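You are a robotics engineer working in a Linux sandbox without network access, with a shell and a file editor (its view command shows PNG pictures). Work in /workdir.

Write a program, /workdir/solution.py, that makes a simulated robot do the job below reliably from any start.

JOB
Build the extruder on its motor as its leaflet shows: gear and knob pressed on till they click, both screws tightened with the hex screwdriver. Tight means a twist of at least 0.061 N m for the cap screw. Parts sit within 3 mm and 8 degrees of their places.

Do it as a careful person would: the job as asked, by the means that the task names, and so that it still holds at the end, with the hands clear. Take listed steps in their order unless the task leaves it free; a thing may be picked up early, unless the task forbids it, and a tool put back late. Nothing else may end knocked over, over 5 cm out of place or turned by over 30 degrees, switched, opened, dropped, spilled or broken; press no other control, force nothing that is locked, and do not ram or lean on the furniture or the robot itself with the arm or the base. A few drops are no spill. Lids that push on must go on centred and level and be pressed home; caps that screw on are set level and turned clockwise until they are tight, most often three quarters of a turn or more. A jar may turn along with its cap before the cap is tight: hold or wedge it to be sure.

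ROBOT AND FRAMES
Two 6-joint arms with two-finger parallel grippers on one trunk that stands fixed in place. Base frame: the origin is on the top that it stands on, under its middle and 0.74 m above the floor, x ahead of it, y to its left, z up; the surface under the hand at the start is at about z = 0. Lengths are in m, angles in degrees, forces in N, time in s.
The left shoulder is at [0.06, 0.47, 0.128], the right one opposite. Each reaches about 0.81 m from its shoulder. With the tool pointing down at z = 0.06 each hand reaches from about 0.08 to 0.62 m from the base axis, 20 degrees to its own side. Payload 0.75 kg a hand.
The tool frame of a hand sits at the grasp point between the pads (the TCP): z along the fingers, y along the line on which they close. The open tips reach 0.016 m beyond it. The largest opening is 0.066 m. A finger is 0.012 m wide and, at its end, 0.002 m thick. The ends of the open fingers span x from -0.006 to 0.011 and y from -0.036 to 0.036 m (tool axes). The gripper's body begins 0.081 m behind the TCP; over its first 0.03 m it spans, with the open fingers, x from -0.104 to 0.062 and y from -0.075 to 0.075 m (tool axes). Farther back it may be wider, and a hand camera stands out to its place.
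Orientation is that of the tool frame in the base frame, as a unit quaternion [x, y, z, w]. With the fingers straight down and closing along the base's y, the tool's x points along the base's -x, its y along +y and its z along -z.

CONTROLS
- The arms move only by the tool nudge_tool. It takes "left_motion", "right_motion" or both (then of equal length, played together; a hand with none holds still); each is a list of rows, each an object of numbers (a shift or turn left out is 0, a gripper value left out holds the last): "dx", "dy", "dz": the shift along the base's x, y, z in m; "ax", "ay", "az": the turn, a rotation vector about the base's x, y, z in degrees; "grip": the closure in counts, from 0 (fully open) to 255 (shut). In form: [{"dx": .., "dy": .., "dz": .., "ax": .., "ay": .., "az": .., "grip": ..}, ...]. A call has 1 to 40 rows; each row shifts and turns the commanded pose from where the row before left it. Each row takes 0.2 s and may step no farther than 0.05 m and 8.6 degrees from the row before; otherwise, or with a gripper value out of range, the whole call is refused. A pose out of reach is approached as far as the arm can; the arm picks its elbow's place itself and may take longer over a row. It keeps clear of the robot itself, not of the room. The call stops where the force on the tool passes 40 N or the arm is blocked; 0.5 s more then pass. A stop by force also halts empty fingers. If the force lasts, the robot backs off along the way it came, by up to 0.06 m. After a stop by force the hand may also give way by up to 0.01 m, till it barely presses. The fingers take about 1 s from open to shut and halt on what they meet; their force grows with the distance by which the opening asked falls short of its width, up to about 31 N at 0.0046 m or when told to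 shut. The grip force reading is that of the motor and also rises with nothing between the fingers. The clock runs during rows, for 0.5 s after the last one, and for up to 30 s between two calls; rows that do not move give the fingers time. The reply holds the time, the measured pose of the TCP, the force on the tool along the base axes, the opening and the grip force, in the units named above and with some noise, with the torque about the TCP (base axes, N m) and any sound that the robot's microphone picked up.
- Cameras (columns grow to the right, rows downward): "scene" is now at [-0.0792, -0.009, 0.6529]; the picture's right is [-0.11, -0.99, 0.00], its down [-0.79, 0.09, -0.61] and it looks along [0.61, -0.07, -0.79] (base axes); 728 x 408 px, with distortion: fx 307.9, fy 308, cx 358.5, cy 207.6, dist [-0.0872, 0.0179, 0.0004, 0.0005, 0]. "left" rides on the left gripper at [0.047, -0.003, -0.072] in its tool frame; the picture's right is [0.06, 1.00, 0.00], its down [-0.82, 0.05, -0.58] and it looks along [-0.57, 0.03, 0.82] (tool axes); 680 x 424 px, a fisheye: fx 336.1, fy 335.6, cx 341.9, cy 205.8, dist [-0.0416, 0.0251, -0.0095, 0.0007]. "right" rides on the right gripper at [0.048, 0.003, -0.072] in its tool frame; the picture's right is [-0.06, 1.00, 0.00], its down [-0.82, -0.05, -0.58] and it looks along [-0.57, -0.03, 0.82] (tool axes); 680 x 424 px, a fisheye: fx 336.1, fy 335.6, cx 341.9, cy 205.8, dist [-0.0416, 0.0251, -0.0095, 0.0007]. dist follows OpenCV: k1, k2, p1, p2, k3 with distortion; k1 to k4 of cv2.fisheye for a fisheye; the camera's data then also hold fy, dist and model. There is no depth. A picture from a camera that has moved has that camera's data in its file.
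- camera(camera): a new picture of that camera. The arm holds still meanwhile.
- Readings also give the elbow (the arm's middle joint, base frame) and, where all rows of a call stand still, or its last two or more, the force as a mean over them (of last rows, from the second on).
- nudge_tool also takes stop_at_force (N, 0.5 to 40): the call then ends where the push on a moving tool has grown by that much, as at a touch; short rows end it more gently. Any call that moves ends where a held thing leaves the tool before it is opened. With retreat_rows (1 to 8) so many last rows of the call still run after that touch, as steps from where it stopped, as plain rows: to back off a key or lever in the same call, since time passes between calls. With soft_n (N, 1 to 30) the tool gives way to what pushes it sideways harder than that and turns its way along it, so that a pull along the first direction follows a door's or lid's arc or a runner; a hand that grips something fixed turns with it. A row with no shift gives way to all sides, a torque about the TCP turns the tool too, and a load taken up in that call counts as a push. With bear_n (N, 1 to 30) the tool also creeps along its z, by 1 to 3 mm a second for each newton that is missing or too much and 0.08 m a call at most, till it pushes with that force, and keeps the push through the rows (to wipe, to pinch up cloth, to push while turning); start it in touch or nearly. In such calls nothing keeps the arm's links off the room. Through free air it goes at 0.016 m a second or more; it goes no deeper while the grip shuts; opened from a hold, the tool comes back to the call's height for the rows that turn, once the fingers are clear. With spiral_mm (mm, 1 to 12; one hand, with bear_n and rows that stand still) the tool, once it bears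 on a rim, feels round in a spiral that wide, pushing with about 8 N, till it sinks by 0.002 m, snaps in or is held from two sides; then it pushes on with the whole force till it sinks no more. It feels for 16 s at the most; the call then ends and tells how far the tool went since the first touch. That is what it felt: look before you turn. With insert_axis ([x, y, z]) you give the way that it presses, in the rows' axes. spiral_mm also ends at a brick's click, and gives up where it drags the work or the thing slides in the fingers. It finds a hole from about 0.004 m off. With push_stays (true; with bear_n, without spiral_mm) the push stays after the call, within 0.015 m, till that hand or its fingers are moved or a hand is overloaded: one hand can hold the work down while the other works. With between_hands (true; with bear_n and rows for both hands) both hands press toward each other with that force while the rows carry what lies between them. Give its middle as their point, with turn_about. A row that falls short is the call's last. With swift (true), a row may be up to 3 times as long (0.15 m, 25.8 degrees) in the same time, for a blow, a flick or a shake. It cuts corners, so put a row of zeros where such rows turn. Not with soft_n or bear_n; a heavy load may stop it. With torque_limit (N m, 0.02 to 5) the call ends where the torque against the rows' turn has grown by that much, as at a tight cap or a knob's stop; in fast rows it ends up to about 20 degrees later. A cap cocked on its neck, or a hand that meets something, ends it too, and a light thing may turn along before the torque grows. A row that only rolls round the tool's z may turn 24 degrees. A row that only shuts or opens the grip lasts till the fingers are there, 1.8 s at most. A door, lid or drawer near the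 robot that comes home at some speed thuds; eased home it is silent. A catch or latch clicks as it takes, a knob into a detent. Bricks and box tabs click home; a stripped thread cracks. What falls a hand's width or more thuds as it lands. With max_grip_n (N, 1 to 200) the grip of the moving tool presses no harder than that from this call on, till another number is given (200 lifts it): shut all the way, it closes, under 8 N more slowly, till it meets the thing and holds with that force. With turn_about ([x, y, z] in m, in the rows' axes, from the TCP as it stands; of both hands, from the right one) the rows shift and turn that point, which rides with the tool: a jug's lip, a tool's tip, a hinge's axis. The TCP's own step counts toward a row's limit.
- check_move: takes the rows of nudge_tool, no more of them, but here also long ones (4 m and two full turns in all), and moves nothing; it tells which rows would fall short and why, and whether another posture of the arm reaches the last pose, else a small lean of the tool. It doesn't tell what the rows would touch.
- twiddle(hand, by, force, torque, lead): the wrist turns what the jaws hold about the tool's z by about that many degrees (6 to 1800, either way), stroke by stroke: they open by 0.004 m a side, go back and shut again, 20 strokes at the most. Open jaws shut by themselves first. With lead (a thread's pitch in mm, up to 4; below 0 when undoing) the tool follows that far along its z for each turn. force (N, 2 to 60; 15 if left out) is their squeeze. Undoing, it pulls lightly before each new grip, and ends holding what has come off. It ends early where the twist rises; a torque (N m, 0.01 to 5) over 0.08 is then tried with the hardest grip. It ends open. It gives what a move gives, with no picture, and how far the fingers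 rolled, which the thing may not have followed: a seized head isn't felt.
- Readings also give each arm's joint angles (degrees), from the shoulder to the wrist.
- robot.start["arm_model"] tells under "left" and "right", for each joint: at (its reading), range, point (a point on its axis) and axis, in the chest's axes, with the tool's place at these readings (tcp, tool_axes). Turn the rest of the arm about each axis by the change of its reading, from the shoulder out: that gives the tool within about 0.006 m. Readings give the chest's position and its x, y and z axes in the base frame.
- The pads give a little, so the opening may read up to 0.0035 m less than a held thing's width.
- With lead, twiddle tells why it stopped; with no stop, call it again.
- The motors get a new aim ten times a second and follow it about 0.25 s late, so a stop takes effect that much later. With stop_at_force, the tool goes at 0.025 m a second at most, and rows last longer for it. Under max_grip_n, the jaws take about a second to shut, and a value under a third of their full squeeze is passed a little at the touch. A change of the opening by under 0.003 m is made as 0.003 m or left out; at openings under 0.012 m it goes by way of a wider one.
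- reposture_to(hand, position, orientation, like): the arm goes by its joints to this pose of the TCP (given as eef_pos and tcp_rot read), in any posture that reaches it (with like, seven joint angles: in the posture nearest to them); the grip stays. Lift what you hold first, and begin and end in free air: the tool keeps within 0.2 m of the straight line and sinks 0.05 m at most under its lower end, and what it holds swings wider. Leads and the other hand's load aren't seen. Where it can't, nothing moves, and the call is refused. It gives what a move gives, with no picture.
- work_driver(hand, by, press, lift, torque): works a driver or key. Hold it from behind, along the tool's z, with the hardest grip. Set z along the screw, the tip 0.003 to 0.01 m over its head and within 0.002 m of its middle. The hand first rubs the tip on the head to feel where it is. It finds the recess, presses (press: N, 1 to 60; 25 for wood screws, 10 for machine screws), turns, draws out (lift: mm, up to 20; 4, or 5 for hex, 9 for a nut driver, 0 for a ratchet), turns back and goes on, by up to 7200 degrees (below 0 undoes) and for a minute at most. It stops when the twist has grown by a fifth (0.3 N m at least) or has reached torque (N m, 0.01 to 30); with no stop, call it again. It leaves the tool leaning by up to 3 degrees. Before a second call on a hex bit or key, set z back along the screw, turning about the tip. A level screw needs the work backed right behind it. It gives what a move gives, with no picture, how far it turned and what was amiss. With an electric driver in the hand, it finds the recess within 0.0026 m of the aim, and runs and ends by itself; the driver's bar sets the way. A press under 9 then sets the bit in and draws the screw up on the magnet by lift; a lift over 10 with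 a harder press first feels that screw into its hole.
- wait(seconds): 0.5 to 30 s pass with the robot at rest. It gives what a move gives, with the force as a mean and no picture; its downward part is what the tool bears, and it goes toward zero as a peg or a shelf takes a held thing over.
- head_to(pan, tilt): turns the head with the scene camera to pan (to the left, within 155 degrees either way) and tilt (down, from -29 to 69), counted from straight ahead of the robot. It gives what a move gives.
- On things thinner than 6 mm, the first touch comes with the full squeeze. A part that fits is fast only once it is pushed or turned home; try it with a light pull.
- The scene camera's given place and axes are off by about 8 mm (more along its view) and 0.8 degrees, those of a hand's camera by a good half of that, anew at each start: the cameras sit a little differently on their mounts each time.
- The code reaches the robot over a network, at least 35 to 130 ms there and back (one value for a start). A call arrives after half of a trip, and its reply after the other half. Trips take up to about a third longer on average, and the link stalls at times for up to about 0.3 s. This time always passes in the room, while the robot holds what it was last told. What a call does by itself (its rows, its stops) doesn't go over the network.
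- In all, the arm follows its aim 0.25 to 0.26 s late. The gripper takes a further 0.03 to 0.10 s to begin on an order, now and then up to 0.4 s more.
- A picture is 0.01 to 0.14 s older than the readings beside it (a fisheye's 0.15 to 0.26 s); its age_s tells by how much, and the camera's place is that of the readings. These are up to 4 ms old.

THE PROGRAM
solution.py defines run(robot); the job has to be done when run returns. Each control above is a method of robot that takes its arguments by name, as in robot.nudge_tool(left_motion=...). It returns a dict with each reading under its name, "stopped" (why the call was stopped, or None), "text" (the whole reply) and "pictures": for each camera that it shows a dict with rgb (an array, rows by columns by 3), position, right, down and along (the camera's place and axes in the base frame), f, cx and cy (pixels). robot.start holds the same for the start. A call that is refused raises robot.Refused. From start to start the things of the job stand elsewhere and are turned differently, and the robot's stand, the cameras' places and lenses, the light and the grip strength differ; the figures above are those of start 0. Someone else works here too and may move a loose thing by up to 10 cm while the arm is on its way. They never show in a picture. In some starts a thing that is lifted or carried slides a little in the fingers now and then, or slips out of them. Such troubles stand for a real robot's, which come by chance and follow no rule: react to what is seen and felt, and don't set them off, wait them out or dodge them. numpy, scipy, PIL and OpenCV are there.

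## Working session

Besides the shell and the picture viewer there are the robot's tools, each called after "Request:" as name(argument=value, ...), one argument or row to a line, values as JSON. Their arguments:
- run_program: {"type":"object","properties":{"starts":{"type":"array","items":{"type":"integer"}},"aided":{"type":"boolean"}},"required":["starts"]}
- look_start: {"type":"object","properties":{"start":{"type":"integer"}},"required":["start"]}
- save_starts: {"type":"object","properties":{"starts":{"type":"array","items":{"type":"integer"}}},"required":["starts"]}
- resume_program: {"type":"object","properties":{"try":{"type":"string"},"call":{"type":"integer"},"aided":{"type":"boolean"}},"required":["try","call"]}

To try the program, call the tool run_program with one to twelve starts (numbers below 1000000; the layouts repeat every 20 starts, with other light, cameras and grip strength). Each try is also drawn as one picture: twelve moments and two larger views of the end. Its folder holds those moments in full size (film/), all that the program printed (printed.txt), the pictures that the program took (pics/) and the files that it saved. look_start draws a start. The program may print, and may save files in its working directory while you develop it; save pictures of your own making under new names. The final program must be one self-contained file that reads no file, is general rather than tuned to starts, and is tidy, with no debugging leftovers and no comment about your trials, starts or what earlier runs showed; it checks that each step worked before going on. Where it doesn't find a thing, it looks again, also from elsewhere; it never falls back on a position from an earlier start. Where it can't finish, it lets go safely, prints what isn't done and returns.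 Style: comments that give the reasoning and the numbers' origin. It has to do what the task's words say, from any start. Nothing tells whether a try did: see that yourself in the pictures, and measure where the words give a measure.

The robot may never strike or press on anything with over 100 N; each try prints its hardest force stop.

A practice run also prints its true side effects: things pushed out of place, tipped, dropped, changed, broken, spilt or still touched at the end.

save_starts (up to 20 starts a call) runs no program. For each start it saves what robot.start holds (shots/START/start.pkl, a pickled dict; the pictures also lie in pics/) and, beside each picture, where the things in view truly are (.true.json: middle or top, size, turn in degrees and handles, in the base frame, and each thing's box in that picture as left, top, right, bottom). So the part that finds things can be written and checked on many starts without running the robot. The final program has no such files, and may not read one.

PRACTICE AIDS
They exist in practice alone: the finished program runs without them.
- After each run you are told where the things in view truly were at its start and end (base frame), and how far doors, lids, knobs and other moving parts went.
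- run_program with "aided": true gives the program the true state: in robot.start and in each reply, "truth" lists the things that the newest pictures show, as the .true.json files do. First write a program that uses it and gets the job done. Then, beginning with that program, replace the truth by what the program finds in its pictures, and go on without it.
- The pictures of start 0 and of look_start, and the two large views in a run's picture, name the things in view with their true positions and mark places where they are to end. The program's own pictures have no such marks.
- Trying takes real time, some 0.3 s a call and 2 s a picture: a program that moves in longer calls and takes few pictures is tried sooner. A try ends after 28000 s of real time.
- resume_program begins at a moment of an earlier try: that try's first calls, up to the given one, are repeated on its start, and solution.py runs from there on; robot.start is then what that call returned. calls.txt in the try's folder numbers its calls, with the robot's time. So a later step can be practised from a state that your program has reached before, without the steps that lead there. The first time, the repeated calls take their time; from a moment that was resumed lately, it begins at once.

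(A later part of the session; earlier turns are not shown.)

```bash
cd /workdir; cat src/55_chart* src/60_cell*
```

```text
# ---------------------------------------------------------------------------------------------
# The table from above: where things of a colour may lie, and what stands in the way
# ---------------------------------------------------------------------------------------------

CELL = 2.0
CELLS = np.stack(np.meshgrid(np.arange(0, 780, CELL), np.arange(-640, 640, CELL), [4.0], indexing='ij'), -1)[:, :, 0]
LEVELS = np.arange(20, 281, 20)      # obstacles are stacked up from slabs that end at these heights


def disc(diameter):
    return cv2.getStructuringElement(cv2.MORPH_ELLIPSE, (int(diameter / CELL) | 1,) * 2)


def areas(mask):
    """For each cell, the area of the blob that it belongs to."""
    _, labels, stats, _ = cv2.connectedComponentsWithStats(np.uint8(mask))
    return stats[labels, cv2.CC_STAT_AREA] * CELL ** 2 * (labels > 0)


class Chart:
    """A picture laid flat on the table, with the things that are already known left out."""

    def __init__(self, view, known):
        into = inverse(view.camera.at)
        pixels, covered = np.float32(view.project(moved(into, CELLS))), np.zeros_like(view.free)
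        for thing in known:
            covered |= view.silhouette(thing.shape, into @ thing.at)
        covered = cv2.dilate(cv2.remap(covered, pixels, None, cv2.INTER_NEAREST), disc(10)) > 0
        shown = view.shows(pixels) & ~covered
        self.tint = cv2.remap(view.tint(), pixels, None, cv2.INTER_LINEAR) * shown[..., None]
        # Yellow tape runs along the table. What is between its colour and the table's is plain.
        tape = cv2.morphologyEx(np.uint8(likeness(self.tint, YELLOW) > -0.5), cv2.MORPH_OPEN, np.ones((int(50 / CELL), 1), np.uint8))
        unexplained = self.tint
        if tape.any():
            paint, near = np.median(self.tint[tape > 0], axis=0), cv2.dilate(tape, np.ones((41, 7), np.uint8))
            unexplained = self.tint - paint * (np.clip(self.tint @ paint / (paint @ paint), 0, 1.5) * near)[..., None]
        colourful, bright = length(unexplained[..., :2]) > 0.17, unexplained[..., 2]
        self.tint = self.tint * (colourful | (bright > 0.08) | (bright < -0.22))[..., None]
        # Shadows are up to a third darker than the table.
        self.filled = ndimage.binary_fill_holes(cv2.morphologyEx(np.uint8(colourful | (bright > 0.13) | (bright < -0.42)), cv2.MORPH_CLOSE, disc(10)))
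        self.filled = cv2.morphologyEx(np.uint8(self.filled & ~covered), cv2.MORPH_OPEN, disc(7))
        self.bulk = areas(cv2.morphologyEx(self.filled, cv2.MORPH_OPEN, disc(26)))

    def spots(self, thing):
        """The places that have a blob of the thing's colour and size, the likeliest first.
        A loose part lies by itself, and not on anything as big as a leaflet."""
        like = (likeness(self.tint, thing.colour) + 1) / 2
        around = like
        if thing.shape.radius < 60:
            like = like * (self.bulk < 30000)
            around = np.maximum(like, 0.5 * np.float32(self.filled))
        inner, outer = (int(side / CELL) | 1 for side in (1.2 * thing.shape.radius, 2.8 * thing.shape.radius + 6))
        ring = (cv2.blur(around, (outer, outer)) * outer ** 2 - cv2.blur(around, (inner, inner)) * inner ** 2) / (outer ** 2 - inner ** 2)
        # Far to the sides lie the next kits and the parked hands, so blobs there come last.
        response, spots = (cv2.blur(like, (inner, inner)) - 2 * ring) / (1 + (length(CELLS - (250, 0, 0)) / 460) ** 6), []
        while response.max() > 0.05 and len(spots) < 10:
            near = length(CELLS - CELLS[np.unravel_index(response.argmax(), response.shape)]) / (thing.shape.radius + 6)
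            spots.append(np.average(CELLS[near < 1], axis=0, weights=like[near < 1])[:2])
            response[near < 1.4] = 0
        return spots

    def distances(self):
        """For each level, how far each cell is from anything that high. No small part is over 20 mm
        high, nothing of the next kit over 60 mm, and the leaflets lean back by 1 in 2."""
        behind = np.zeros(self.bulk.shape)
        for row in range(1, len(behind)):
            behind[row] = (behind[row - 1] + CELL) * (self.bulk[row] > 30000) if row * CELL < 300 else \
                np.where((self.bulk[row] > 30000) | (behind[row - 1] > 20), behind[row - 1] + CELL, 0)
        heights = np.maximum(np.maximum(20 * self.filled, 60 * ((self.bulk > 0) & (self.bulk < 30000))), 2 * behind)
        spans = lambda mask: CELL * cv2.distanceTransform(np.uint8(mask), cv2.DIST_L2, 5)
        return np.stack([spans(heights <= level - 20) - spans(heights > level - 20) for level in LEVELS], -1)


# ---------------------------------------------------------------------------------------------
# The work place: looking at things and getting about between them
# ---------------------------------------------------------------------------------------------

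ROUND = 15      # a round part looks the same at any yaw; holds on it are tried in these steps
SLIDE = (2.0, 0.1, 2.0, 0.3, 8.0, 0.3)      # how a part may slide between the pads,
SWING = (6.0, 0.3, 6.0, 0.5, 38.0, 0.5)     # and how at the worst


class Thing(Frame):
    """Something on the table, which looks the same after each period of yaw. A fit must score the
    least to count, which is about two thirds of what the thing scores in a close picture."""

    def __init__(self, cell, name, shape, colour, least, period=360):
        super().__init__(cell.world, None, np.eye(4), np.zeros(6))
        self.name, self.shape, self.colour, self.least, self.period = name, shape, colour, least, period
        self.known, self.seated, self.merit = False, False, np.inf
        cell.things.append(self)

    def lying(self, spot, yaw, rest):
        """Its pose on the table with its middle over the spot, tipped by the rest's turn."""
        tipped = upright(0, 0, 0, yaw) @ pose(rotation=turn(rest))
        low = 0.0 if not np.any(rest) and self.shape is not SPRING else moved(tipped, self.shape.corners)[:, 2].min()
        return pose((*(spot - moved(tipped, self.shape.middle)[:2]), -low)) @ tipped

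    def lay(self, spot, spread, yaw=0.0, yaw_spread=90.0, rest=(0, 0, 0)):
        """Supposes it to lie so."""
        self.put(None, self.lying(spot, yaw, rest), np.zeros(6))
        slopes = carried(pose(self.shape.middle, self.local[:3, :3].T))
        level = (0.5, 3.0, 3.0) if np.any(rest) else (0.05, 0.1, 0.1)
        self.world.cov[self.slot, self.slot] = slopes @ np.diag(np.square([spread, spread, *level, yaw_spread])) @ slopes.T

    def forget(self):
        self.put(None, np.eye(4), np.zeros(6))
        self.known = self.seated = False


def hand_pose(point, yaw, lean):
    """Fingers down, then leant towards the hand's camera, which at yaw 0 is on the side of -x."""
    return upright(*point, yaw) @ pose(rotation=turn((0, -lean, 0))) @ DOWN


def spaced(extent, step):
    """Values a step apart that come within half a step of anything up to that extent from zero."""
    count = int(round(extent / step))
    return np.arange(-count, count + 1) * step


class Cell:
    def __init__(self, robot):
        self.robot, self.world, self.things = robot, World(), []
        self.arms = [Arm(robot, self.world, hand) for hand in ('right', 'left')]
        self.head = Frame(self.world, None, np.eye(4), np.zeros(6))
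        self.eye = Frame(self.world, self.head, np.eye(4), (6, 6, 9, 0.7, 0.7, 0.7))
        self.scene = self.distances = None

    def known(self):
        """The things whose places are known, but for those in a hand."""
        return [thing for thing in self.things if thing.known and all(thing is not arm.load for arm in self.arms)]

    # Looking

    def look(self, arm):
        view = arm.picture()
        arm.mask_fingers(view)
        return view

    def look_down(self):
        """A picture of the whole work area from the head, with the arms out of the way."""
        for arm in self.arms:
            self.park(arm)
        self.robot.head_to(pan=0, tilt=66)
        self.robot.wait(seconds=0.5)
        self.scene = View(self.robot.camera(camera='scene')['pictures']['scene'], self.eye)
        self.head.local = self.scene.told

    def map_obstacles(self):
        self.distances = Chart(self.scene, self.known()).distances()

    def paint(self, view, thing):
        """The thing's colour in the picture, scaled so that it sums to 1 over a silhouette full of it."""
        at, like = inverse(view.camera.at) @ thing.at, likeness(view.tint(), thing.colour)
        if thing.shape is SCREW:
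            # Dark patches that are wider than a screw say nothing for it or against it.
            size = int(10 * view.focal[0] / length(moved(at, SCREW.middle))) | 1
            like[cv2.morphologyEx(np.uint8(like > -0.5), cv2.MORPH_OPEN, np.ones((size, size), np.uint8)) > 0] = 0
        return like * view.free / np.float32(max(np.sum(view.silhouette(thing.shape, at) & view.free), 30))

    def search(self, view, thing, paint=None, screens=()):
        """Fits the thing to the picture, trying as widely as its pose is in doubt."""
        into = inverse(view.camera.at)
        expected, shape = into @ thing.at, thing.shape
        sight = unit(moved(expected, shape.middle))
        others = [(other.shape, into @ other.at) for other in self.things if other.known and other is not thing
                  and length(np.cross(moved(into @ other.at, other.shape.middle), sight)) < other.shape.radius + shape.radius]
        others += [(screen, into @ at) for screen, at in screens]
        points, pixels, _, _ = view.outline(shape, expected, others)
        if len(points) < 8:
            return Fit(expected)
        middle = points.mean(0)
        sight, about = moved(expected, middle), carried(pose(-middle))
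        doubt = self.world.doubt(thing, view.camera) + 0.04 * np.eye(6)
        centred, along = about @ doubt @ about.T, unit(sight) @ expected[:3, :3]
        deep = np.sqrt(along @ centred[:3, :3] @ along)
        reach = 2.5 * view.focal[0] / length(sight) * np.sqrt(np.trace(centred[:3, :3]) - deep ** 2)
        spin = np.diag([1.0, 1.0, float(thing.period > ROUND)])
        variances, axes = np.linalg.eigh(spin @ doubt[3:, 3:] @ spin)
        changed = lambda change: expected @ pose(middle) @ twist(change) @ pose(-middle)

        def tries(way, extent):
            # The fit pulls in from some 3 pixels off, so the starts lie 6 pixels apart.
            shift = view.project(moved(changed(way), points)) - pixels
            return np.outer(spaced(extent, 6 / length(shift - shift.mean(0)).max()), way)

        ways = [tries(np.r_[0, 0, 0, axis], min(2 * np.sqrt(abs(variance)), thing.period / 2 if abs(axis[2]) > 0.9 else 180))
                for variance, axis in zip(variances, axes.T)] + [tries(np.r_[along, 0, 0, 0], 2 * deep)]
        starts = [changed(sum(changes)) for changes in product(*ways)]
        return view.find(shape, starts, np.linalg.inv(doubt), reach, others, paint)

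    def learn(self, view, thing, fit):
        """Takes in the fit if the picture bears it out."""
        if fit.score < thing.least or fit.count < 25:
            return False
        # Bevels and blur make a thing look some 0.25 mm thicker or thinner, and so nearer or farther.
        self.world.learn(thing, view.camera, fit, max(0.003, 0.25 / thing.shape.thickness))
        return True

    def measure(self, view, thing):
        """Learns the thing's pose from the picture. A seated part that isn't where it was may have been
        turned on its pin, and is sought more widely."""
        fit = self.search(view, thing, None if thing.seated or thing.colour is GREY else self.paint(view, thing))
        if thing.seated and fit.score < thing.least and fit.count >= 25:
            before = self.world.cov.copy()
            thing.loosen(np.multiply(thing.play, (1.5, 1.5, 1, 1, 1, 5)))
            fit = self.search(view, thing)
            if fit.score < thing.least + 0.1:
                self.world.cov = before
                return False
        return self.learn(view, thing, fit)

    def measure_load(self, view, arm):
        """Learns how the part lies in the fingers. If it fits worse than it did, and much better in
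        another pose, it has slid. Bare metal mirrors what is round it, so its colour doesn't count."""
        part, screens = arm.load, [(finger_solids(arm.held + 2.5), arm.tips.at)]
        paint = None if part.colour in (YELLOW, GREY) else 0.4 * self.paint(view, part)
        view = view.unmasked()
        fit = self.search(view, part, paint, screens)
        for wider in (SLIDE, SWING if part.shape is not DRIVER else SLIDE, SLIDE):
            if fit.score >= part.least and fit.merit() > part.merit - 0.1:
                break
            before = self.world.cov.copy()
            arm.grip.loosen(wider)
            other, self.world.cov = self.search(view, part, paint, screens), before
            if other.merit() > fit.merit() + (0.2 if wider is SWING else 0.1):
                fit, was = other, arm.grip.local
                arm.grip.local = inverse(arm.tips.at) @ view.camera.at @ fit.at @ inverse(part.local)
                note('SLID', part.name, twist_of(inverse(was) @ arm.grip.local), fit.score)
                arm.grip.loosen(SLIDE)
        part.merit = fit.merit()
        return self.learn(view, part, fit)

    def observe(self, arm, things):
        """Takes a picture and learns from it about these things and the one in the fingers. Gives
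        those that it bore out."""
        view = self.look(arm)
        seen = [arm.load] if arm.load and self.measure_load(view, arm) else []
        return seen + [thing for thing in things if thing is not arm.load and self.measure(view, thing)]

    # Keeping clear

    def clearance(self, points, but=(), margins=0.0):
        """How near the points, less their margins, come to any known thing."""
        nearest, margins = 50.0, np.broadcast_to(margins, len(points))
        for thing in self.known():
            if thing not in but:
                local = moved(inverse(thing.at), points)
                near = length(local - thing.shape.middle) - margins < thing.shape.radius + nearest
                if near.any():
                    nearest = min(nearest, (thing.shape.distance(local[near]) - margins[near]).min())
        return nearest

    def room(self, points, margins=0.0):
        """How near they come to whatever else the head's last picture showed."""
        if self.distances is None:
            return 50.0
        cells = np.clip(np.round((points - CELLS[0, 0])[:, :2] / CELL), 0, np.array(CELLS.shape[:2]) - 1).astype(int)
        return (np.maximum(self.distances[tuple(cells.T)], points[:, 2:] - LEVELS).min(1) - margins).min()

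    def viewpoint(self, point, distance, yaw=0.0, lean=0.0, arms=None):
        """Brings a hand to a free pose, so far from the point, in which its camera sees the point past
        the fingertips. The yaw wished for counts from the direction in which the arm reaches."""
        options = []
        for arm in arms or self.arms:
            sight = unit(-(inverse(arm.tips.at) @ arm.camera.at)[:3, 3])
            away = np.asarray(point) - SHOULDERS[arm.hand]
            for more_yaw, other_lean, farther in product(range(-180, 180, 20), range(-20, 70, 10), (0, 50)):
                tips = hand_pose(point, np.degrees(np.arctan2(away[1], away[0])) + yaw + more_yaw, other_lean) @ pose(-(distance + farther) * sight)
                options.append((strain(arm.hand, tips @ inverse(TIPS)) + (more_yaw / 60) ** 2 + ((other_lean - lean) / 20) ** 2
                                + farther / 15 + length(away) / 200, arm, tips))
        for cost, arm, tips in sorted(options, key=lambda option: option[0]):
            points = moved(tips, hand_points(OPEN))
            if cost < np.inf and min(self.clearance(points), self.room(points), points[:, 2].min()) > 22:
                self.travel(arm, arm.tips, tips)
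                arm.open_to(OPEN)
                return arm
        return None

    def travel(self, arm, frame, goal, lowest=45.0, alone=True):
        """Up, across and down again, and no higher than it takes to clear everything, so that
        nothing could fall far. The other arm gets out of the way first."""
        for other in self.arms * alone:
            if other is not arm:
                self.park(other)
        start, points = frame.at, moved(inverse(arm.chain.at) @ arm.tips.at, hand_points(arm.width)[::3])
        if arm.load:
            points = np.r_[points, moved(inverse(arm.chain.at) @ arm.load.at, arm.load.shape.corners)]
        other = cKDTree(np.concatenate([moved(other.tips.at, hand_points(other.width)) for other in self.arms if other is not arm]))
        for height in np.arange(min(start[2, 3], goal[2, 3], 320), 330, 15):
            ends = [raised(at, max(0.0, height - at[2, 3])) for at in (start, goal)]
            first, last = (arm.joints_at(frame, at) for at in ends)
            gap = twist_of(inverse(ends[0]) @ ends[1])
            across = [first + s * (last - first) for s in eased(max(length(gap[:3]) / 28, np.abs(last - first).max() / 7))]
            swept = [moved(tool_at(arm.hand, joints + arm.chain.errors(joints)), points) for joints in [first] + across]
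            if min(at[:, 2].min() for at in swept) > lowest and all(self.clearance(at) > 14 and self.room(at) > 8 and other.query(at)[0].min() > 25 for at in swept):
                break
        up, down = (arm.line(frame, a, b, 20) if length((a - b)[:3, 3]) > 1 else [] for a, b in ((start, ends[0]), (ends[1], goal)))
        arm.lead = np.zeros(6)
        arm.follow(up + across + down)
        arm.recall()

    def park(self, arm):
        """High up at its own side, out of the other arm's way and the head's sight."""
        goal = hand_pose((200, np.sign(SHOULDERS[arm.hand][1]) * 330, 290), 0, 0)
        if length((goal - arm.tips.at)[:3, 3]) > 40:
            self.travel(arm, arm.tips, goal, lowest=100, alone=False)
```

```bash
cd /workdir; cat src/65_kit*
```

```text
# ---------------------------------------------------------------------------------------------
# The kit, and finding its things
# ---------------------------------------------------------------------------------------------

class Part(Thing):
    """A loose part. Its seat is a pose in its base's frame; it meets its pin or hole at the entry
    height over that, and is let go at the drop height. Seated, it can turn by the swing. A hold is
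    the point between the pads, how far the fingertips reach past it, the yaw of the closing line
    and the part's width there. The rests are the turns by which it may lie tipped on the table."""

    def __init__(self, cell, name, shape, colour, least, period, base, seat, entry, holds, drop=0.0, proud=0.0, swing=0.0, rests=()):
        super().__init__(cell, name, shape, colour, least, period)
        self.base, self.seat, self.entry, self.holds, self.drop, self.proud = base, seat, entry, holds, drop, proud
        self.play, self.rests = (0.4, 0.4, 0.15, 0.2, 0.2, swing), [(0, 0, 0), *rests]

    def turns(self):
        """The turns that leave it looking the same."""
        return [upright(0, 0, 0, yaw) for yaw in range(0, 360, self.period)]

    def goals(self):
        """The poses in its base's frame that it may end in. The spring may also go in rolled about its
        own axis; the driver goes back facing as it did."""
        rolls = (0, -8, -14) if self.shape is SPRING else (0,)
        turns = [np.eye(4)] if self.shape is DRIVER else self.turns()
        return [self.seat @ pose(rotation=turn((roll, 0, 0))) @ each for roll in rolls for each in turns]


class Kit(Cell):
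    def __init__(self, robot):
        super().__init__(robot)
        self.motor = motor = Thing(self, 'motor', MOTOR, GREY, 0.5)
        self.holder = Thing(self, 'holder', HOLDER, GREY, 0.4)
        side = [(0, 90, 0)]
        self.driver = Part(self, 'driver', DRIVER, YELLOW, 0.33, 60, self.holder, pose((0, 0, 4.6)), 38.5, [], drop=6, rests=[(87, 0, 0)])
        self.driver.play = (0.5, 0.5, 0.3, 2, 2, 8)      # it leans in its wide hole
        self.body = body = Part(self, 'body', BODY, RED, 0.45, 360, motor, pose((0, 0, PLATE)), SHAFT - PLATE,
                                [((-23.3, 0, 14), 8, 0, 58.8), ((-23.3, -17, 15), 6, 90, 12.3)], swing=1.2)
        self.bush = Part(self, 'bush', BUSH, YELLOW, 0.4, ROUND, motor, pose((HOLE, -HOLE, FLOOR)), PIN - FLOOR, [((0, 0, 11), 6, 0, 11.2)], rests=side)
        self.lever = lever = Part(self, 'lever', LEVER, BLUE, 0.42, 360, motor, upright(HOLE, -HOLE, FLOOR, 0.5), 16.1,
                                  [((0, 0, 10), 2.6, 90, 18.2), ((0, 42, 8), 4, 90, 11.9)], swing=2.5)
        self.spring = Part(self, 'spring', SPRING, YELLOW, 0.28, 180, body, pose((4.8, 21.3, 11.1)), 11.7, [((0, 0, 0), 2, 0, 11.0)], drop=2.5, swing=2.0)
        self.gear = Part(self, 'gear', GEAR, YELLOW, 0.28, ROUND, motor, pose((0, 0, FLOOR + 1.4)), SHAFT - FLOOR - 1.4, [((0, 0, 11), 3.5, 0, 18.2)], drop=2, proud=2.5, rests=side)
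        self.bearing = Part(self, 'bearing', BEARING, GREY, 0.48, ROUND, lever, pose((-23.5, 2.6, 6.3)), 9.1, [((0, 0, 5), 2.3, 0, 22.4)], drop=3.7)
        self.cover = Part(self, 'cover', COVER, WHITE, 0.5, 360, motor, pose((0, 0, WALL)), SHAFT - WALL,
                          [((16.9, 9, 10.5), 4, 0, 29.5), ((16.9, 14, 10.5), 4, 90, 5.9)], swing=1.2)
        self.screws = [Part(self, 'screw', SCREW, BLACK, 0.3, ROUND, motor, pose((-HOLE, y, PLATE)), LID - PLATE,
                            [((0, 0, 33), 4.5, 0, 7.7)], drop=3, rests=[(0, 93, 0)]) for y in (-HOLE, HOLE)]
        self.knob = Part(self, 'knob', KNOB, GREEN, 0.3, ROUND, motor, pose((0, 0, LID + 2.2)), SHAFT - LID - 2.2, [((0, 0, 10), 3, 0, 27.0)], drop=1, proud=1.7, rests=side)
        self.inspected = []      # spots, each with the part found there or None

    def marks(self):
        """What shows best where the assembly is."""
        return [self.motor] + [part for part in (self.cover, self.body, self.lever) if part.seated]

    # The fixed things

    def find_fixture(self, thing):
        """Tries the dark blobs in the head's picture till one has the thing's edges. The right one
        scores about 0.8, the others and the wrong way round under 0.6."""
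        view, leads = self.scene, []
        for spot in Chart(view, self.known()).spots(thing):
            for yaw in range(0, 360, 90):
                thing.lay(spot, 10, yaw, 22)
                fit = self.search(view, thing)
                # The driver's yellow handle stands at one end of its holder.
                handle = view.silhouette(DRIVER, fit.at) > 0
                extra = likeness(view.tint()[handle], YELLOW).mean() if thing is self.holder and handle.any() else 0.0
                leads.append((fit.score + 0.2 * extra, fit.at))
            if max(lead[0] for lead in leads) > 0.7:
                break
        merit, at = max(leads, key=lambda lead: lead[0], default=(0, None))
        note('fixture', thing.name, np.sort([lead[0] for lead in leads])[::-1][:6], len(leads))
        if merit < 0.58:
            raise Setback(f'the {thing.name} is not in sight')
        at = self.eye.at @ at
        thing.lay(moved(at, thing.shape.middle)[:2], 12, yaw_of(at), 3)
        thing.known = True

    def survey(self):
        """Finds motor and holder, and lets each hand measure itself against the motor."""
        for thing in self.things:
            thing.forget()
        self.look_down()
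        self.find_fixture(self.motor)
        self.find_fixture(self.holder)
        self.driver.put(self.holder, self.driver.seat, np.add(self.driver.play, (0, 0, 0, 0, 0, 7)))
        for screw, y in zip(self.screws, SOCKETS):
            screw.put(self.holder, pose((0, y, 4)), (0.3, 0.3, 0.2, 1, 1, 0))
        for thing in (self.driver, *self.screws):
            thing.known = True
        self.map_obstacles()
        for arm in self.arms[::-1]:
            self.calibrate(arm)
        for thing in (self.motor, self.holder):
            fit = self.search(self.scene, thing)
            if fit.score > 0.3:
                self.world.learn(thing, self.eye, fit, 0.02)
        note('eye', twist_of(self.eye.local), 'motor', twist_of(self.motor.at), 'holder', twist_of(self.holder.at))

    def calibrate(self, arm):
        """Looks at the motor from several sides, which shows how the joints and the camera's mount err."""
        seen, marks = 0, np.zeros(2)
        for distance, yaw, lean in ((155, 0, 0), (125, -90, 0), (125, 90, 0), (115, 0, 35)):
            if not self.viewpoint(moved(self.motor.at, (0, 0, 45)), distance, yaw, lean, [arm]):
                continue
            view = arm.picture()
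            at = inverse(arm.camera.at) @ arm.tips.at
            starts = [pose(depth * unit(at[:3, 3])) @ at for depth in (0, -4, 4, -8, 8)]
            fit = view.find(finger_edges(arm.width), starts, np.linalg.inv(self.world.doubt(arm.tips, arm.camera) + 0.04 * np.eye(6)), 40)
            note('   fingers', fit.score)
            if fit.score > 0.75:
                self.world.learn(arm.tips, arm.camera, fit)
            arm.mask_fingers(view)
            if self.measure(view, self.motor):
                seen, at = seen + 1, inverse(arm.camera.at) @ self.motor.at
                ends = [view.find(MOTOR_MARKS, [at @ upright(0, 0, 0, yaw)], 25 * np.eye(6), 0).score for yaw in (0, 180)]
                note('   ends', ends)
                if ends[1] > ends[0] + 0.15:
                    self.motor.turn_by(upright(0, 0, 0, 180))
        if seen < 2:
            raise Setback(f'the {arm.hand} hand could not make out the motor')

    # The loose parts

    def overviews(self):
        """Pictures to seek a part in: the head's, then the hands' from behind the motor and the holder,
        which hide some of the table from the head, and from all over the work area."""
        for _ in range(2):
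            self.look_down()
            self.map_obstacles()
            yield self.scene
        hidden = [(*(1.2 * moved(thing.at, thing.shape.middle)[:2]), 0) for thing in (self.motor, self.holder)]
        for point in hidden + [(x, y, 0) for y in (0, -160, 160, -320, 320) for x in (170, 300, 430)]:
            arm = self.viewpoint(point, 150, lean=-10)
            if arm:
                yield self.look(arm)

    def confirm(self, part):
        """Whether the part is where it is thought to be, from one of several sides."""
        around = [self.holder] if part.parent is self.holder else self.marks() if part.parent else []
        for yaw in (0, 80, -80):
            arm = self.viewpoint(moved(part.at, part.shape.middle), 70 + part.shape.radius, yaw, lean=10)
            if arm and part in self.observe(arm, [thing for thing in around if thing is not part] + [part]):
                return True
        return False

    def find(self, part):
        if not (part.known and part.parent and self.confirm(part)):
            last_spot = part.known and moved(part.at, part.shape.middle)[:2]
            part.forget()
            part.known = last_spot is not False and self.inspect(part, last_spot)
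            if not part.known:
                self.locate(part)

    def locate(self, part):
        """Visits the likely spots till the part is found at one."""
        visited = []
        for view in self.overviews():
            def order(spot):
                found = [what for where, what in self.inspected if length(where - spot) < 12]
                return 1 if not found else 0 if found[-1] is part else 2
            for spot in sorted(Chart(view, self.known()).spots(part), key=order)[:5]:
                if sum(length(spot - other) < 20 for other in visited) < 1 + (view is not self.scene):
                    visited.append(spot)
                    if self.inspect(part, spot):
                        part.known = True
                        self.map_obstacles()
                        return
        raise Unfinished(f'the {part.name} is nowhere to be seen')

    def inspect(self, part, spot):
        """Takes a close look at a spot. What lies there is the part if it fits, and no other loose part
        of its colour fills the blob better."""
        arm = self.viewpoint((*spot, 5), 85, lean=-10)
        if not arm:
            return False
        view = self.look(arm)
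        spots = sorted(Chart(view, self.known()).spots(part), key=lambda other: length(other - spot))
        if not spots or length(spots[0] - spot) > 110:
            return False
        like, leads = likeness(view.tint(), part.colour) * view.free, []
        rivals = [other for other in self.things if other.colour is part.colour and not other.known and other.shape is not part.shape]
        for tipped in (False, True):
            for each in [part] + rivals:
                for rest in each.rests[1:] if tipped else each.rests[:1]:
                    each.lay(spots[0], 2 + each.shape.radius / 10, rest=rest)
                    fit = self.search(view, each, self.paint(view, each))
                    # Blur spreads a colour by up to two pixels either way.
                    taken, blob = view.silhouette(each.shape, fit.at), like > 0
                    core, rim, around = (grow(taken, np.ones((size, size), np.uint8)) > 0 for grow, size in ((cv2.erode, 3), (cv2.dilate, 5), (cv2.dilate, 17)))
                    filled = np.sum(blob & core) / max(1, np.sum(core & (view.free > 0) | blob & around & ~rim))
                    note('   lead', each.name, rest, fit.score, filled)
                    if fit.score >= each.least and (filled > 0.62 or each.colour is GREY):
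                        leads.append((filled + 0.3 * fit.score, each, rest, fit))
            if leads and max(lead[0] for lead in leads) > 0.95 or leads and part.colour is not YELLOW:
                break
        _, found, rest, fit = max(leads, key=lambda lead: lead[0], default=(0, None, None, None))
        self.inspected.append((spots[0], found))
        if found is not part:
            return False
        at = view.camera.at @ fit.at
        part.lay(moved(at, part.shape.middle)[:2], 5, yaw_of(at @ pose(rotation=turn(rest).T)), 4, rest)
        return self.learn(view, part, self.search(view, part, self.paint(view, part)))
```

```bash
cd /workdir; cat src/70_handle*
```

```text
# ---------------------------------------------------------------------------------------------
# Taking parts and putting them in
# ---------------------------------------------------------------------------------------------

# A way to hold a part: the fingertips' pose in the part's frame, how far they reach past the point
# that they pinch, and the part's width there.
Hold = namedtuple('Hold', 'cost arm tips depth width')
FREE_SPOTS = list(product((170, 220, 270), range(-160, 161, 40)))      # near the middle, where both arms work well
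# Where to try a part that sticks, across and along the closing line. Across it the camera can't well
# tell a part that lies aside from one that lies deeper in the fingers.
PROBES = ((0, 0), (0, 0), (0.8, 0), (-0.8, 0), (0, 0), (0, 0.7), (0, -0.7), (1.5, 0), (-1.5, 0), (0, 0))


def cheapest(options):
    return min(options, key=lambda option: option[0])


class Handler(Kit):
    def carrier(self, part):
        return next((arm for arm in self.arms if arm.load is part), None)

    def jostle(self):
        """After a touch the seated parts may lie anywhere in their play."""
        for part in self.things:
            if part.seated:
                part.fade(0.6, part.play)

    # Planning

    def awkward(self, arm, tips, width, but=(), rise=40.0, slack=0.0):
        """The cost of having the fingers there at that opening, and of coming down from so much higher."""
        cost = max(strain(arm.hand, raised(tips, z) @ inverse(TIPS)) for z in (0, rise))
        if cost == np.inf:
            return cost
        points = moved(tips, hand_points(min(width, OPEN)))
        # The fingertips are placed within a millimetre or two, the hand's body less well.
        margins = 0.04 * length(points - tips[:3, 3])
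        gap, room = self.clearance(points, but, margins) + slack, self.room(points, margins)
        if gap < -0.5 or (points[:, 2] - margins).min() < 0.5:
            return np.inf
        # The head's picture tells only roughly what else is in the way, so that rules nothing out.
        return cost + 6 / (gap + 1) ** 2 + 40 / (max(room, 0) + 4) ** 2 + max(-room, 0) / 2 + (tilt_of(tips @ DOWN) / 28) ** 2

    def putting(self, part, hold):
        """The cost of putting the part in with this hold, and the pose that suits the hold best. Once the
        part is in the hand, the fingers may brush past things."""
        return cheapest((self.awkward(hold.arm, raised(part.base.at @ goal, part.drop) @ hold.tips, hold.width + 3, [part],
                                      part.entry + 15, 0.7 * (hold.arm.load is part)), goal) for goal in part.goals())

    def holds(self, part):
        """The ways to hold the part, each with the cost of putting it in so. Putting asks for more
        precision than taking, and counts for more."""
        holds = []
        for arm, (rank, (point, depth, yaw, width)), lean in product(self.arms, enumerate(part.holds), range(-48, 49, 12)):
            for flip in (0, 180)[:1 + (part.period == 360)]:
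                hold = Hold(0.0, arm, hand_pose(point, yaw + flip, lean) @ pose((0, 0, depth)), depth, width)
                # Leant that way, the camera looks down the screw and its head hides its shank.
                blind = part.shape is SCREW and -40 < lean < 0
                holds.append(hold._replace(cost=1.7 * self.putting(part, hold)[0] + 0.7 * rank + 5 * blind))
        return sorted(holds, key=lambda hold: hold.cost)

    def taking(self, part, holds, at):
        """The best of these holds on the part if it lies at that pose. Fingers that would touch the
        table may take it a little higher up."""
        best = holds[0]._replace(cost=np.inf)
        for hold, turned in product(holds, part.turns()):
            if hold.cost < best.cost:
                tips = at @ turned @ hold.tips
                lift = max(0.0, 1.2 - moved(tips, both_sides(FINGER_POINTS, hold.width + 12))[..., 2].min())
                cost = hold.cost + lift / 2 + self.awkward(hold.arm, raised(tips, lift), hold.width + 12, [part]) if lift < 5 else np.inf
                if cost < best.cost:
                    best = hold._replace(cost=cost, tips=inverse(at) @ raised(tips, lift))
        return best

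    @staticmethod
    def present_hold(arm):
        return Hold(0.0, arm, inverse(arm.load.at) @ arm.tips.at, 0.0, arm.held)

    # Taking

    def fetch(self, part):
        """Finds the part and takes it in a hold that serves to put it in. If there is no good one where
        it lies, it is first moved to a better place on the table."""
        for last in (False, True):
            self.find(part)
            holds = self.holds(part)
            direct = self.taking(part, holds, part.at)
            note('PLAN', part.name, direct.arm.hand, direct.cost, 'best put', holds[0].cost, 'lean', tilt_of(direct.tips @ DOWN))
            if holds[0].cost == np.inf:
                raise Setback(f'there is no room to put the {part.name} in')
            if direct.cost < np.inf and (last or part.parent or direct.cost < holds[0].cost + 7):
                return self.take(part, direct)
            anyhow = self.taking(part, [hold._replace(cost=0.0) for hold in holds], part.at)
            self.set_down(self.take(part, anyhow), holds)
        raise Setback(f'no hold serves for the {part.name}')

    def take(self, part, hold):
        """Comes down on the part in stages, looking again at each, and lifts it."""
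        if hold.cost == np.inf:
            raise Setback(f'the fingers cannot get at the {part.name}')
        arm, sockets = hold.arm, [self.holder] * (part.parent is self.holder)
        goal = lambda height: raised(part.at @ hold.tips, height)
        top = moved(part.at, part.shape.corners)[:, 2].max() - goal(0)[2, 3] + 7
        self.travel(arm, arm.tips, goal(top + 25), alone=not self.carrier(part))
        arm.open_to(min(hold.width + 12, OPEN))
        for near in (False, True):
            if near:
                arm.move(arm.tips, goal(top + 3))
                arm.settle(arm.tips, goal(top), 1.0)
            if part not in self.observe(arm, sockets + [part]):
                raise Setback(f'the {part.name} is not where it was')
        if top > 28:
            arm.move(arm.tips, goal(15))
        for gain in (0.7, 0.5, 0.5, 0.4):
            miss = arm.stroke(arm.tips, goal(0), min(top + 4, 15))
            if np.all(np.abs(twist_of(inverse(goal(0)) @ arm.tips.at)[:3]) < (1.3, 1.6, 1.0)):
                break
            arm.lead = arm.lead + gain * miss
        self.observe(arm, [part])
        self.grasp(part, hold)
        arm.rise(50 if sockets else 25)
        self.observe(arm, [])
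        note('held', twist_of(arm.grip.local), arm.width)
        return arm

    def grasp(self, part, hold):
        """Shuts the fingers, which stand round the part. A hand that held it before lets go."""
        arm, giver = hold.arm, self.carrier(part)
        off = twist_of(inverse(part.at @ hold.tips) @ arm.tips.at)
        arm.open_to(0)
        note('took', part.name, off, 'width', arm.width)
        # The pads give by up to 3.5 mm.
        if not -4 < arm.width - hold.width < 2:
            arm.open_to(min(hold.width + 12, OPEN))
            raise Setback(f'the fingers shut to {arm.width:.1f} mm on the {part.name}')
        if giver:
            giver.load = None
            giver.open_to(hold.width + 14)
        # The squeeze centres the part and sets it square to the pads.
        pinch = pose((0, 0, -hold.depth))
        arm.grip.put(arm.tips, pinch, (0.6, 0.25, 0.5, 0.5, 1.2, 0.5))
        part.put(arm.grip, inverse(hold.tips @ twist(off * (1, 0, 1, 0, 1, 0)) @ pinch), np.zeros(6))
        arm.load, arm.held, part.merit, part.seated = part, hold.width, np.inf, False

    # Putting down

    def lower(self, arm, frame, level):
        """Goes straight down in short steps till the frame is at that level or meets something, which
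        shows as lag and a growing push. Gives how far above the level it ended."""
        aimed, push = frame.at[2, 3], 0.0
        while frame.at[2, 3] > level + 0.6 and aimed > level - 3:
            step = min(3.2, max(aimed - level, 1.5))
            push, aimed = 0.8 * push + arm.sink(frame, step), aimed - step
            if push > 4 and frame.at[2, 3] - aimed > 1.5 or frame.at[2, 3] - aimed > 6:
                break
        note('  lower', frame.at[2, 3] - level, 'lag', frame.at[2, 3] - aimed, 'push', push)
        return frame.at[2, 3] - level

    def let_go(self, arm, wider):
        top = moved(arm.load.at, arm.load.shape.corners)[:, 2].max()
        arm.load = None
        arm.open_to(min(arm.held + wider, OPEN))
        arm.rise(max(35, top + 15 - arm.tips.at[2, 3]))
        arm.open_to(OPEN)

    def set_down(self, arm, holds=()):
        """Puts the part in the fingers on a free spot of the table, where these holds can take it again."""
        part, hold = arm.load, self.present_hold(arm)
        gaps = [min(self.clearance(points), self.room(points)) for points in np.array([[(*spot, 5.0)] for spot in FREE_SPOTS])]
        spots = [FREE_SPOTS[i] for i in np.argsort(-np.minimum(gaps, 50) + 0.05 * length(np.array(FREE_SPOTS) - (190, 0)))[:3]]
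        options = []
        for spot, yaw, rest in product(spots, range(0, 360, 30), part.rests):
            at = part.lying(spot, yaw, rest)
            # If the hand is in the way, the part has to fall the last bit; a screw can't stand at all.
            cost, fall = cheapest((self.awkward(arm, raised(at, fall) @ hold.tips, hold.width + 8, [part]) + fall, fall) for fall in (0, 6, 15, 30))
            options.append((cost + 8 * (any(rest) != (part.shape in (SCREW, DRIVER))), raised(at, fall), at))
        options = sorted(options, key=lambda option: option[0])[:24]
        _, goal, _ = cheapest((cost + (min(self.taking(part, holds[:8], at).cost, 50) if holds else 0), goal, at) for cost, goal, at in options)
        self.travel(arm, part, raised(goal, 30))
        self.observe(arm, [])
        arm.move(part, raised(goal, 10))
        self.lower(arm, part, goal[2, 3])
        self.let_go(arm, 8)
        part.forget()
        part.known = self.inspect(part, moved(goal, part.shape.middle)[:2])

    def insert(self, arm):
        """Lines the part up just over its pin or hole and lowers it. Where it sticks it is raised a
        little, measured and lined up anew, and from the third time on a little to one side or another."""
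        part = arm.load
        marks = [self.holder] if part is self.driver else self.marks()
        cost, goal = self.putting(part, self.present_hold(arm))
        if cost == np.inf:
            self.set_down(arm)
            raise Setback(f'the {part.name} has turned too far in the fingers')
        seat = lambda height: raised(part.base.at @ goal, height)
        high = max(part.entry + 15, (SHAFT + 8 - seat(0)[2, 3]) * (part is not self.driver))
        self.travel(arm, part, seat(high))
        arm.grip.loosen((0.3, 0.05, 0.3, 0.1, 0.7, 0.1))
        if marks[0] not in self.observe(arm, marks) and part.shape.radius > 30:
            # A broad part hides the motor, which is then seen past its side.
            arm.move(part, min((pose(side * arm.tips.at[:3, 1]) @ part.at for side in (60, -60)),
                               key=lambda at: stretch(arm.hand, at @ inverse(part.at) @ arm.tips.at)))
            self.observe(arm, marks)
            arm.move(part, seat(high))
        self.check_hold(arm, seat(0))
        arm.move(part, seat(part.entry + 8))
        arm.settle(part, seat(part.entry + 2.5), 1.0)
        hover = part.entry + 2.5
        for count, probe in enumerate(PROBES):
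            self.observe(arm, marks)
            self.check_hold(arm, seat(0))
            note('grip', twist_of(arm.grip.local), 'doubt', np.sqrt(np.diag(self.world.doubt(part, part.base))))
            aside = upright(0, 0, 0, yaw_of(arm.tips.at @ DOWN))[:3, :2] @ probe
            arm.settle(part, pose(aside) @ seat(hover), 0.35 if part.shape is SCREW else 0.6, 8 if hover > part.entry else 5)
            left = self.slide_in(arm, seat)
            note('lowered', twist_of(inverse(seat(0)) @ part.at))
            self.jostle()
            if left < min(4.0, (part.entry - part.drop) / 3.5):
                break
            deep = part.drop + left < part.entry - 7 and count % 3 != 2 and part.shape is not SCREW
            hover = part.drop + left + 2.5 if deep else part.entry + 2.5
            arm.rise(seat(hover + 2)[2, 3] - part.at[2, 3], 4)
            arm.grip.loosen((0.15, 0.03, 0.15, 0.1, 4.0 if part.shape is SCREW else 2.0, 0.1))
            arm.stroke(part, seat(hover), 5)
        else:
            raise Setback(f'the {part.name} does not go in')
        self.let_go(arm, 3)
        self.check_seat(arm, part, raised(goal, part.proud), marks)

    def check_seat(self, arm, part, goal, marks):
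        """A seated part is measured within a millimetre of its place. One that has stuck on the way is
        sought there, so that it can be taken again."""
        part.put(part.base, goal, np.add(part.play, (0, 0, 0.85, 0, 0, 0)))
        part.seated = part is not self.driver
        seen = part in self.observe(arm, marks + [part]) or self.confirm(part)
        off = (part.local - goal)[:3, 3]
        note('placed', part.name, twist_of(inverse(goal) @ part.local), seen)
        if not seen or length(off[:2]) > 1.3 or off[2] > 1.6:
            part.put(part.base, raised(goal, part.entry / 3), (3, 3, part.entry / 3, 5, 5, 2 * part.play[5]))
            part.seated = False
            raise Setback(f'the {part.name} is not in its place')

    def check_hold(self, arm, goal):
        """A part that has swung round in the fingers needs a new plan."""
        if length(twist_of(inverse(goal) @ arm.load.at)[3:]) > 9:
            raise Setback(f'the {arm.load.name} has turned in the fingers')

    def slide_in(self, arm, seat):
        """Lowers the part in the fingers. Gives how far above its drop height it stuck. A screw that
        misses its hole gives way in the fingers with hardly a push, so it is looked at on the way."""
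        part = arm.load
        if part.shape is SCREW:
            if self.lower(arm, part, seat(part.entry - 4)[2, 3]) > 2.2 or not self.in_hole(self.look(arm), seat(part.entry)[:3, 3]):
                return part.entry - part.drop
        return self.lower(arm, part, seat(part.drop)[2, 3])

    @staticmethod
    def in_hole(view, mouth):
        """Whether a screw's dark shank hides the white cover just behind that hole, but not just before it."""
        front = 4.1 * unit((view.camera.at[:3, 3] - mouth) * (1, 1, 0))
        points = mouth + np.array([-front, front])[:, None] + np.outer((-0.25, 0, 0.25), np.cross(front, (0, 0, 1)))
        pixels = np.float32(view.project(moved(inverse(view.camera.at), points)))
        behind, before = cv2.remap(view.tint(), pixels, None, cv2.INTER_LINEAR)[..., 2].mean(1)
        note('  in hole?', behind, before)
        return behind < -0.5 < before

    def install(self, part):
        self.insert(self.carrier(part) or self.fetch(part))
```

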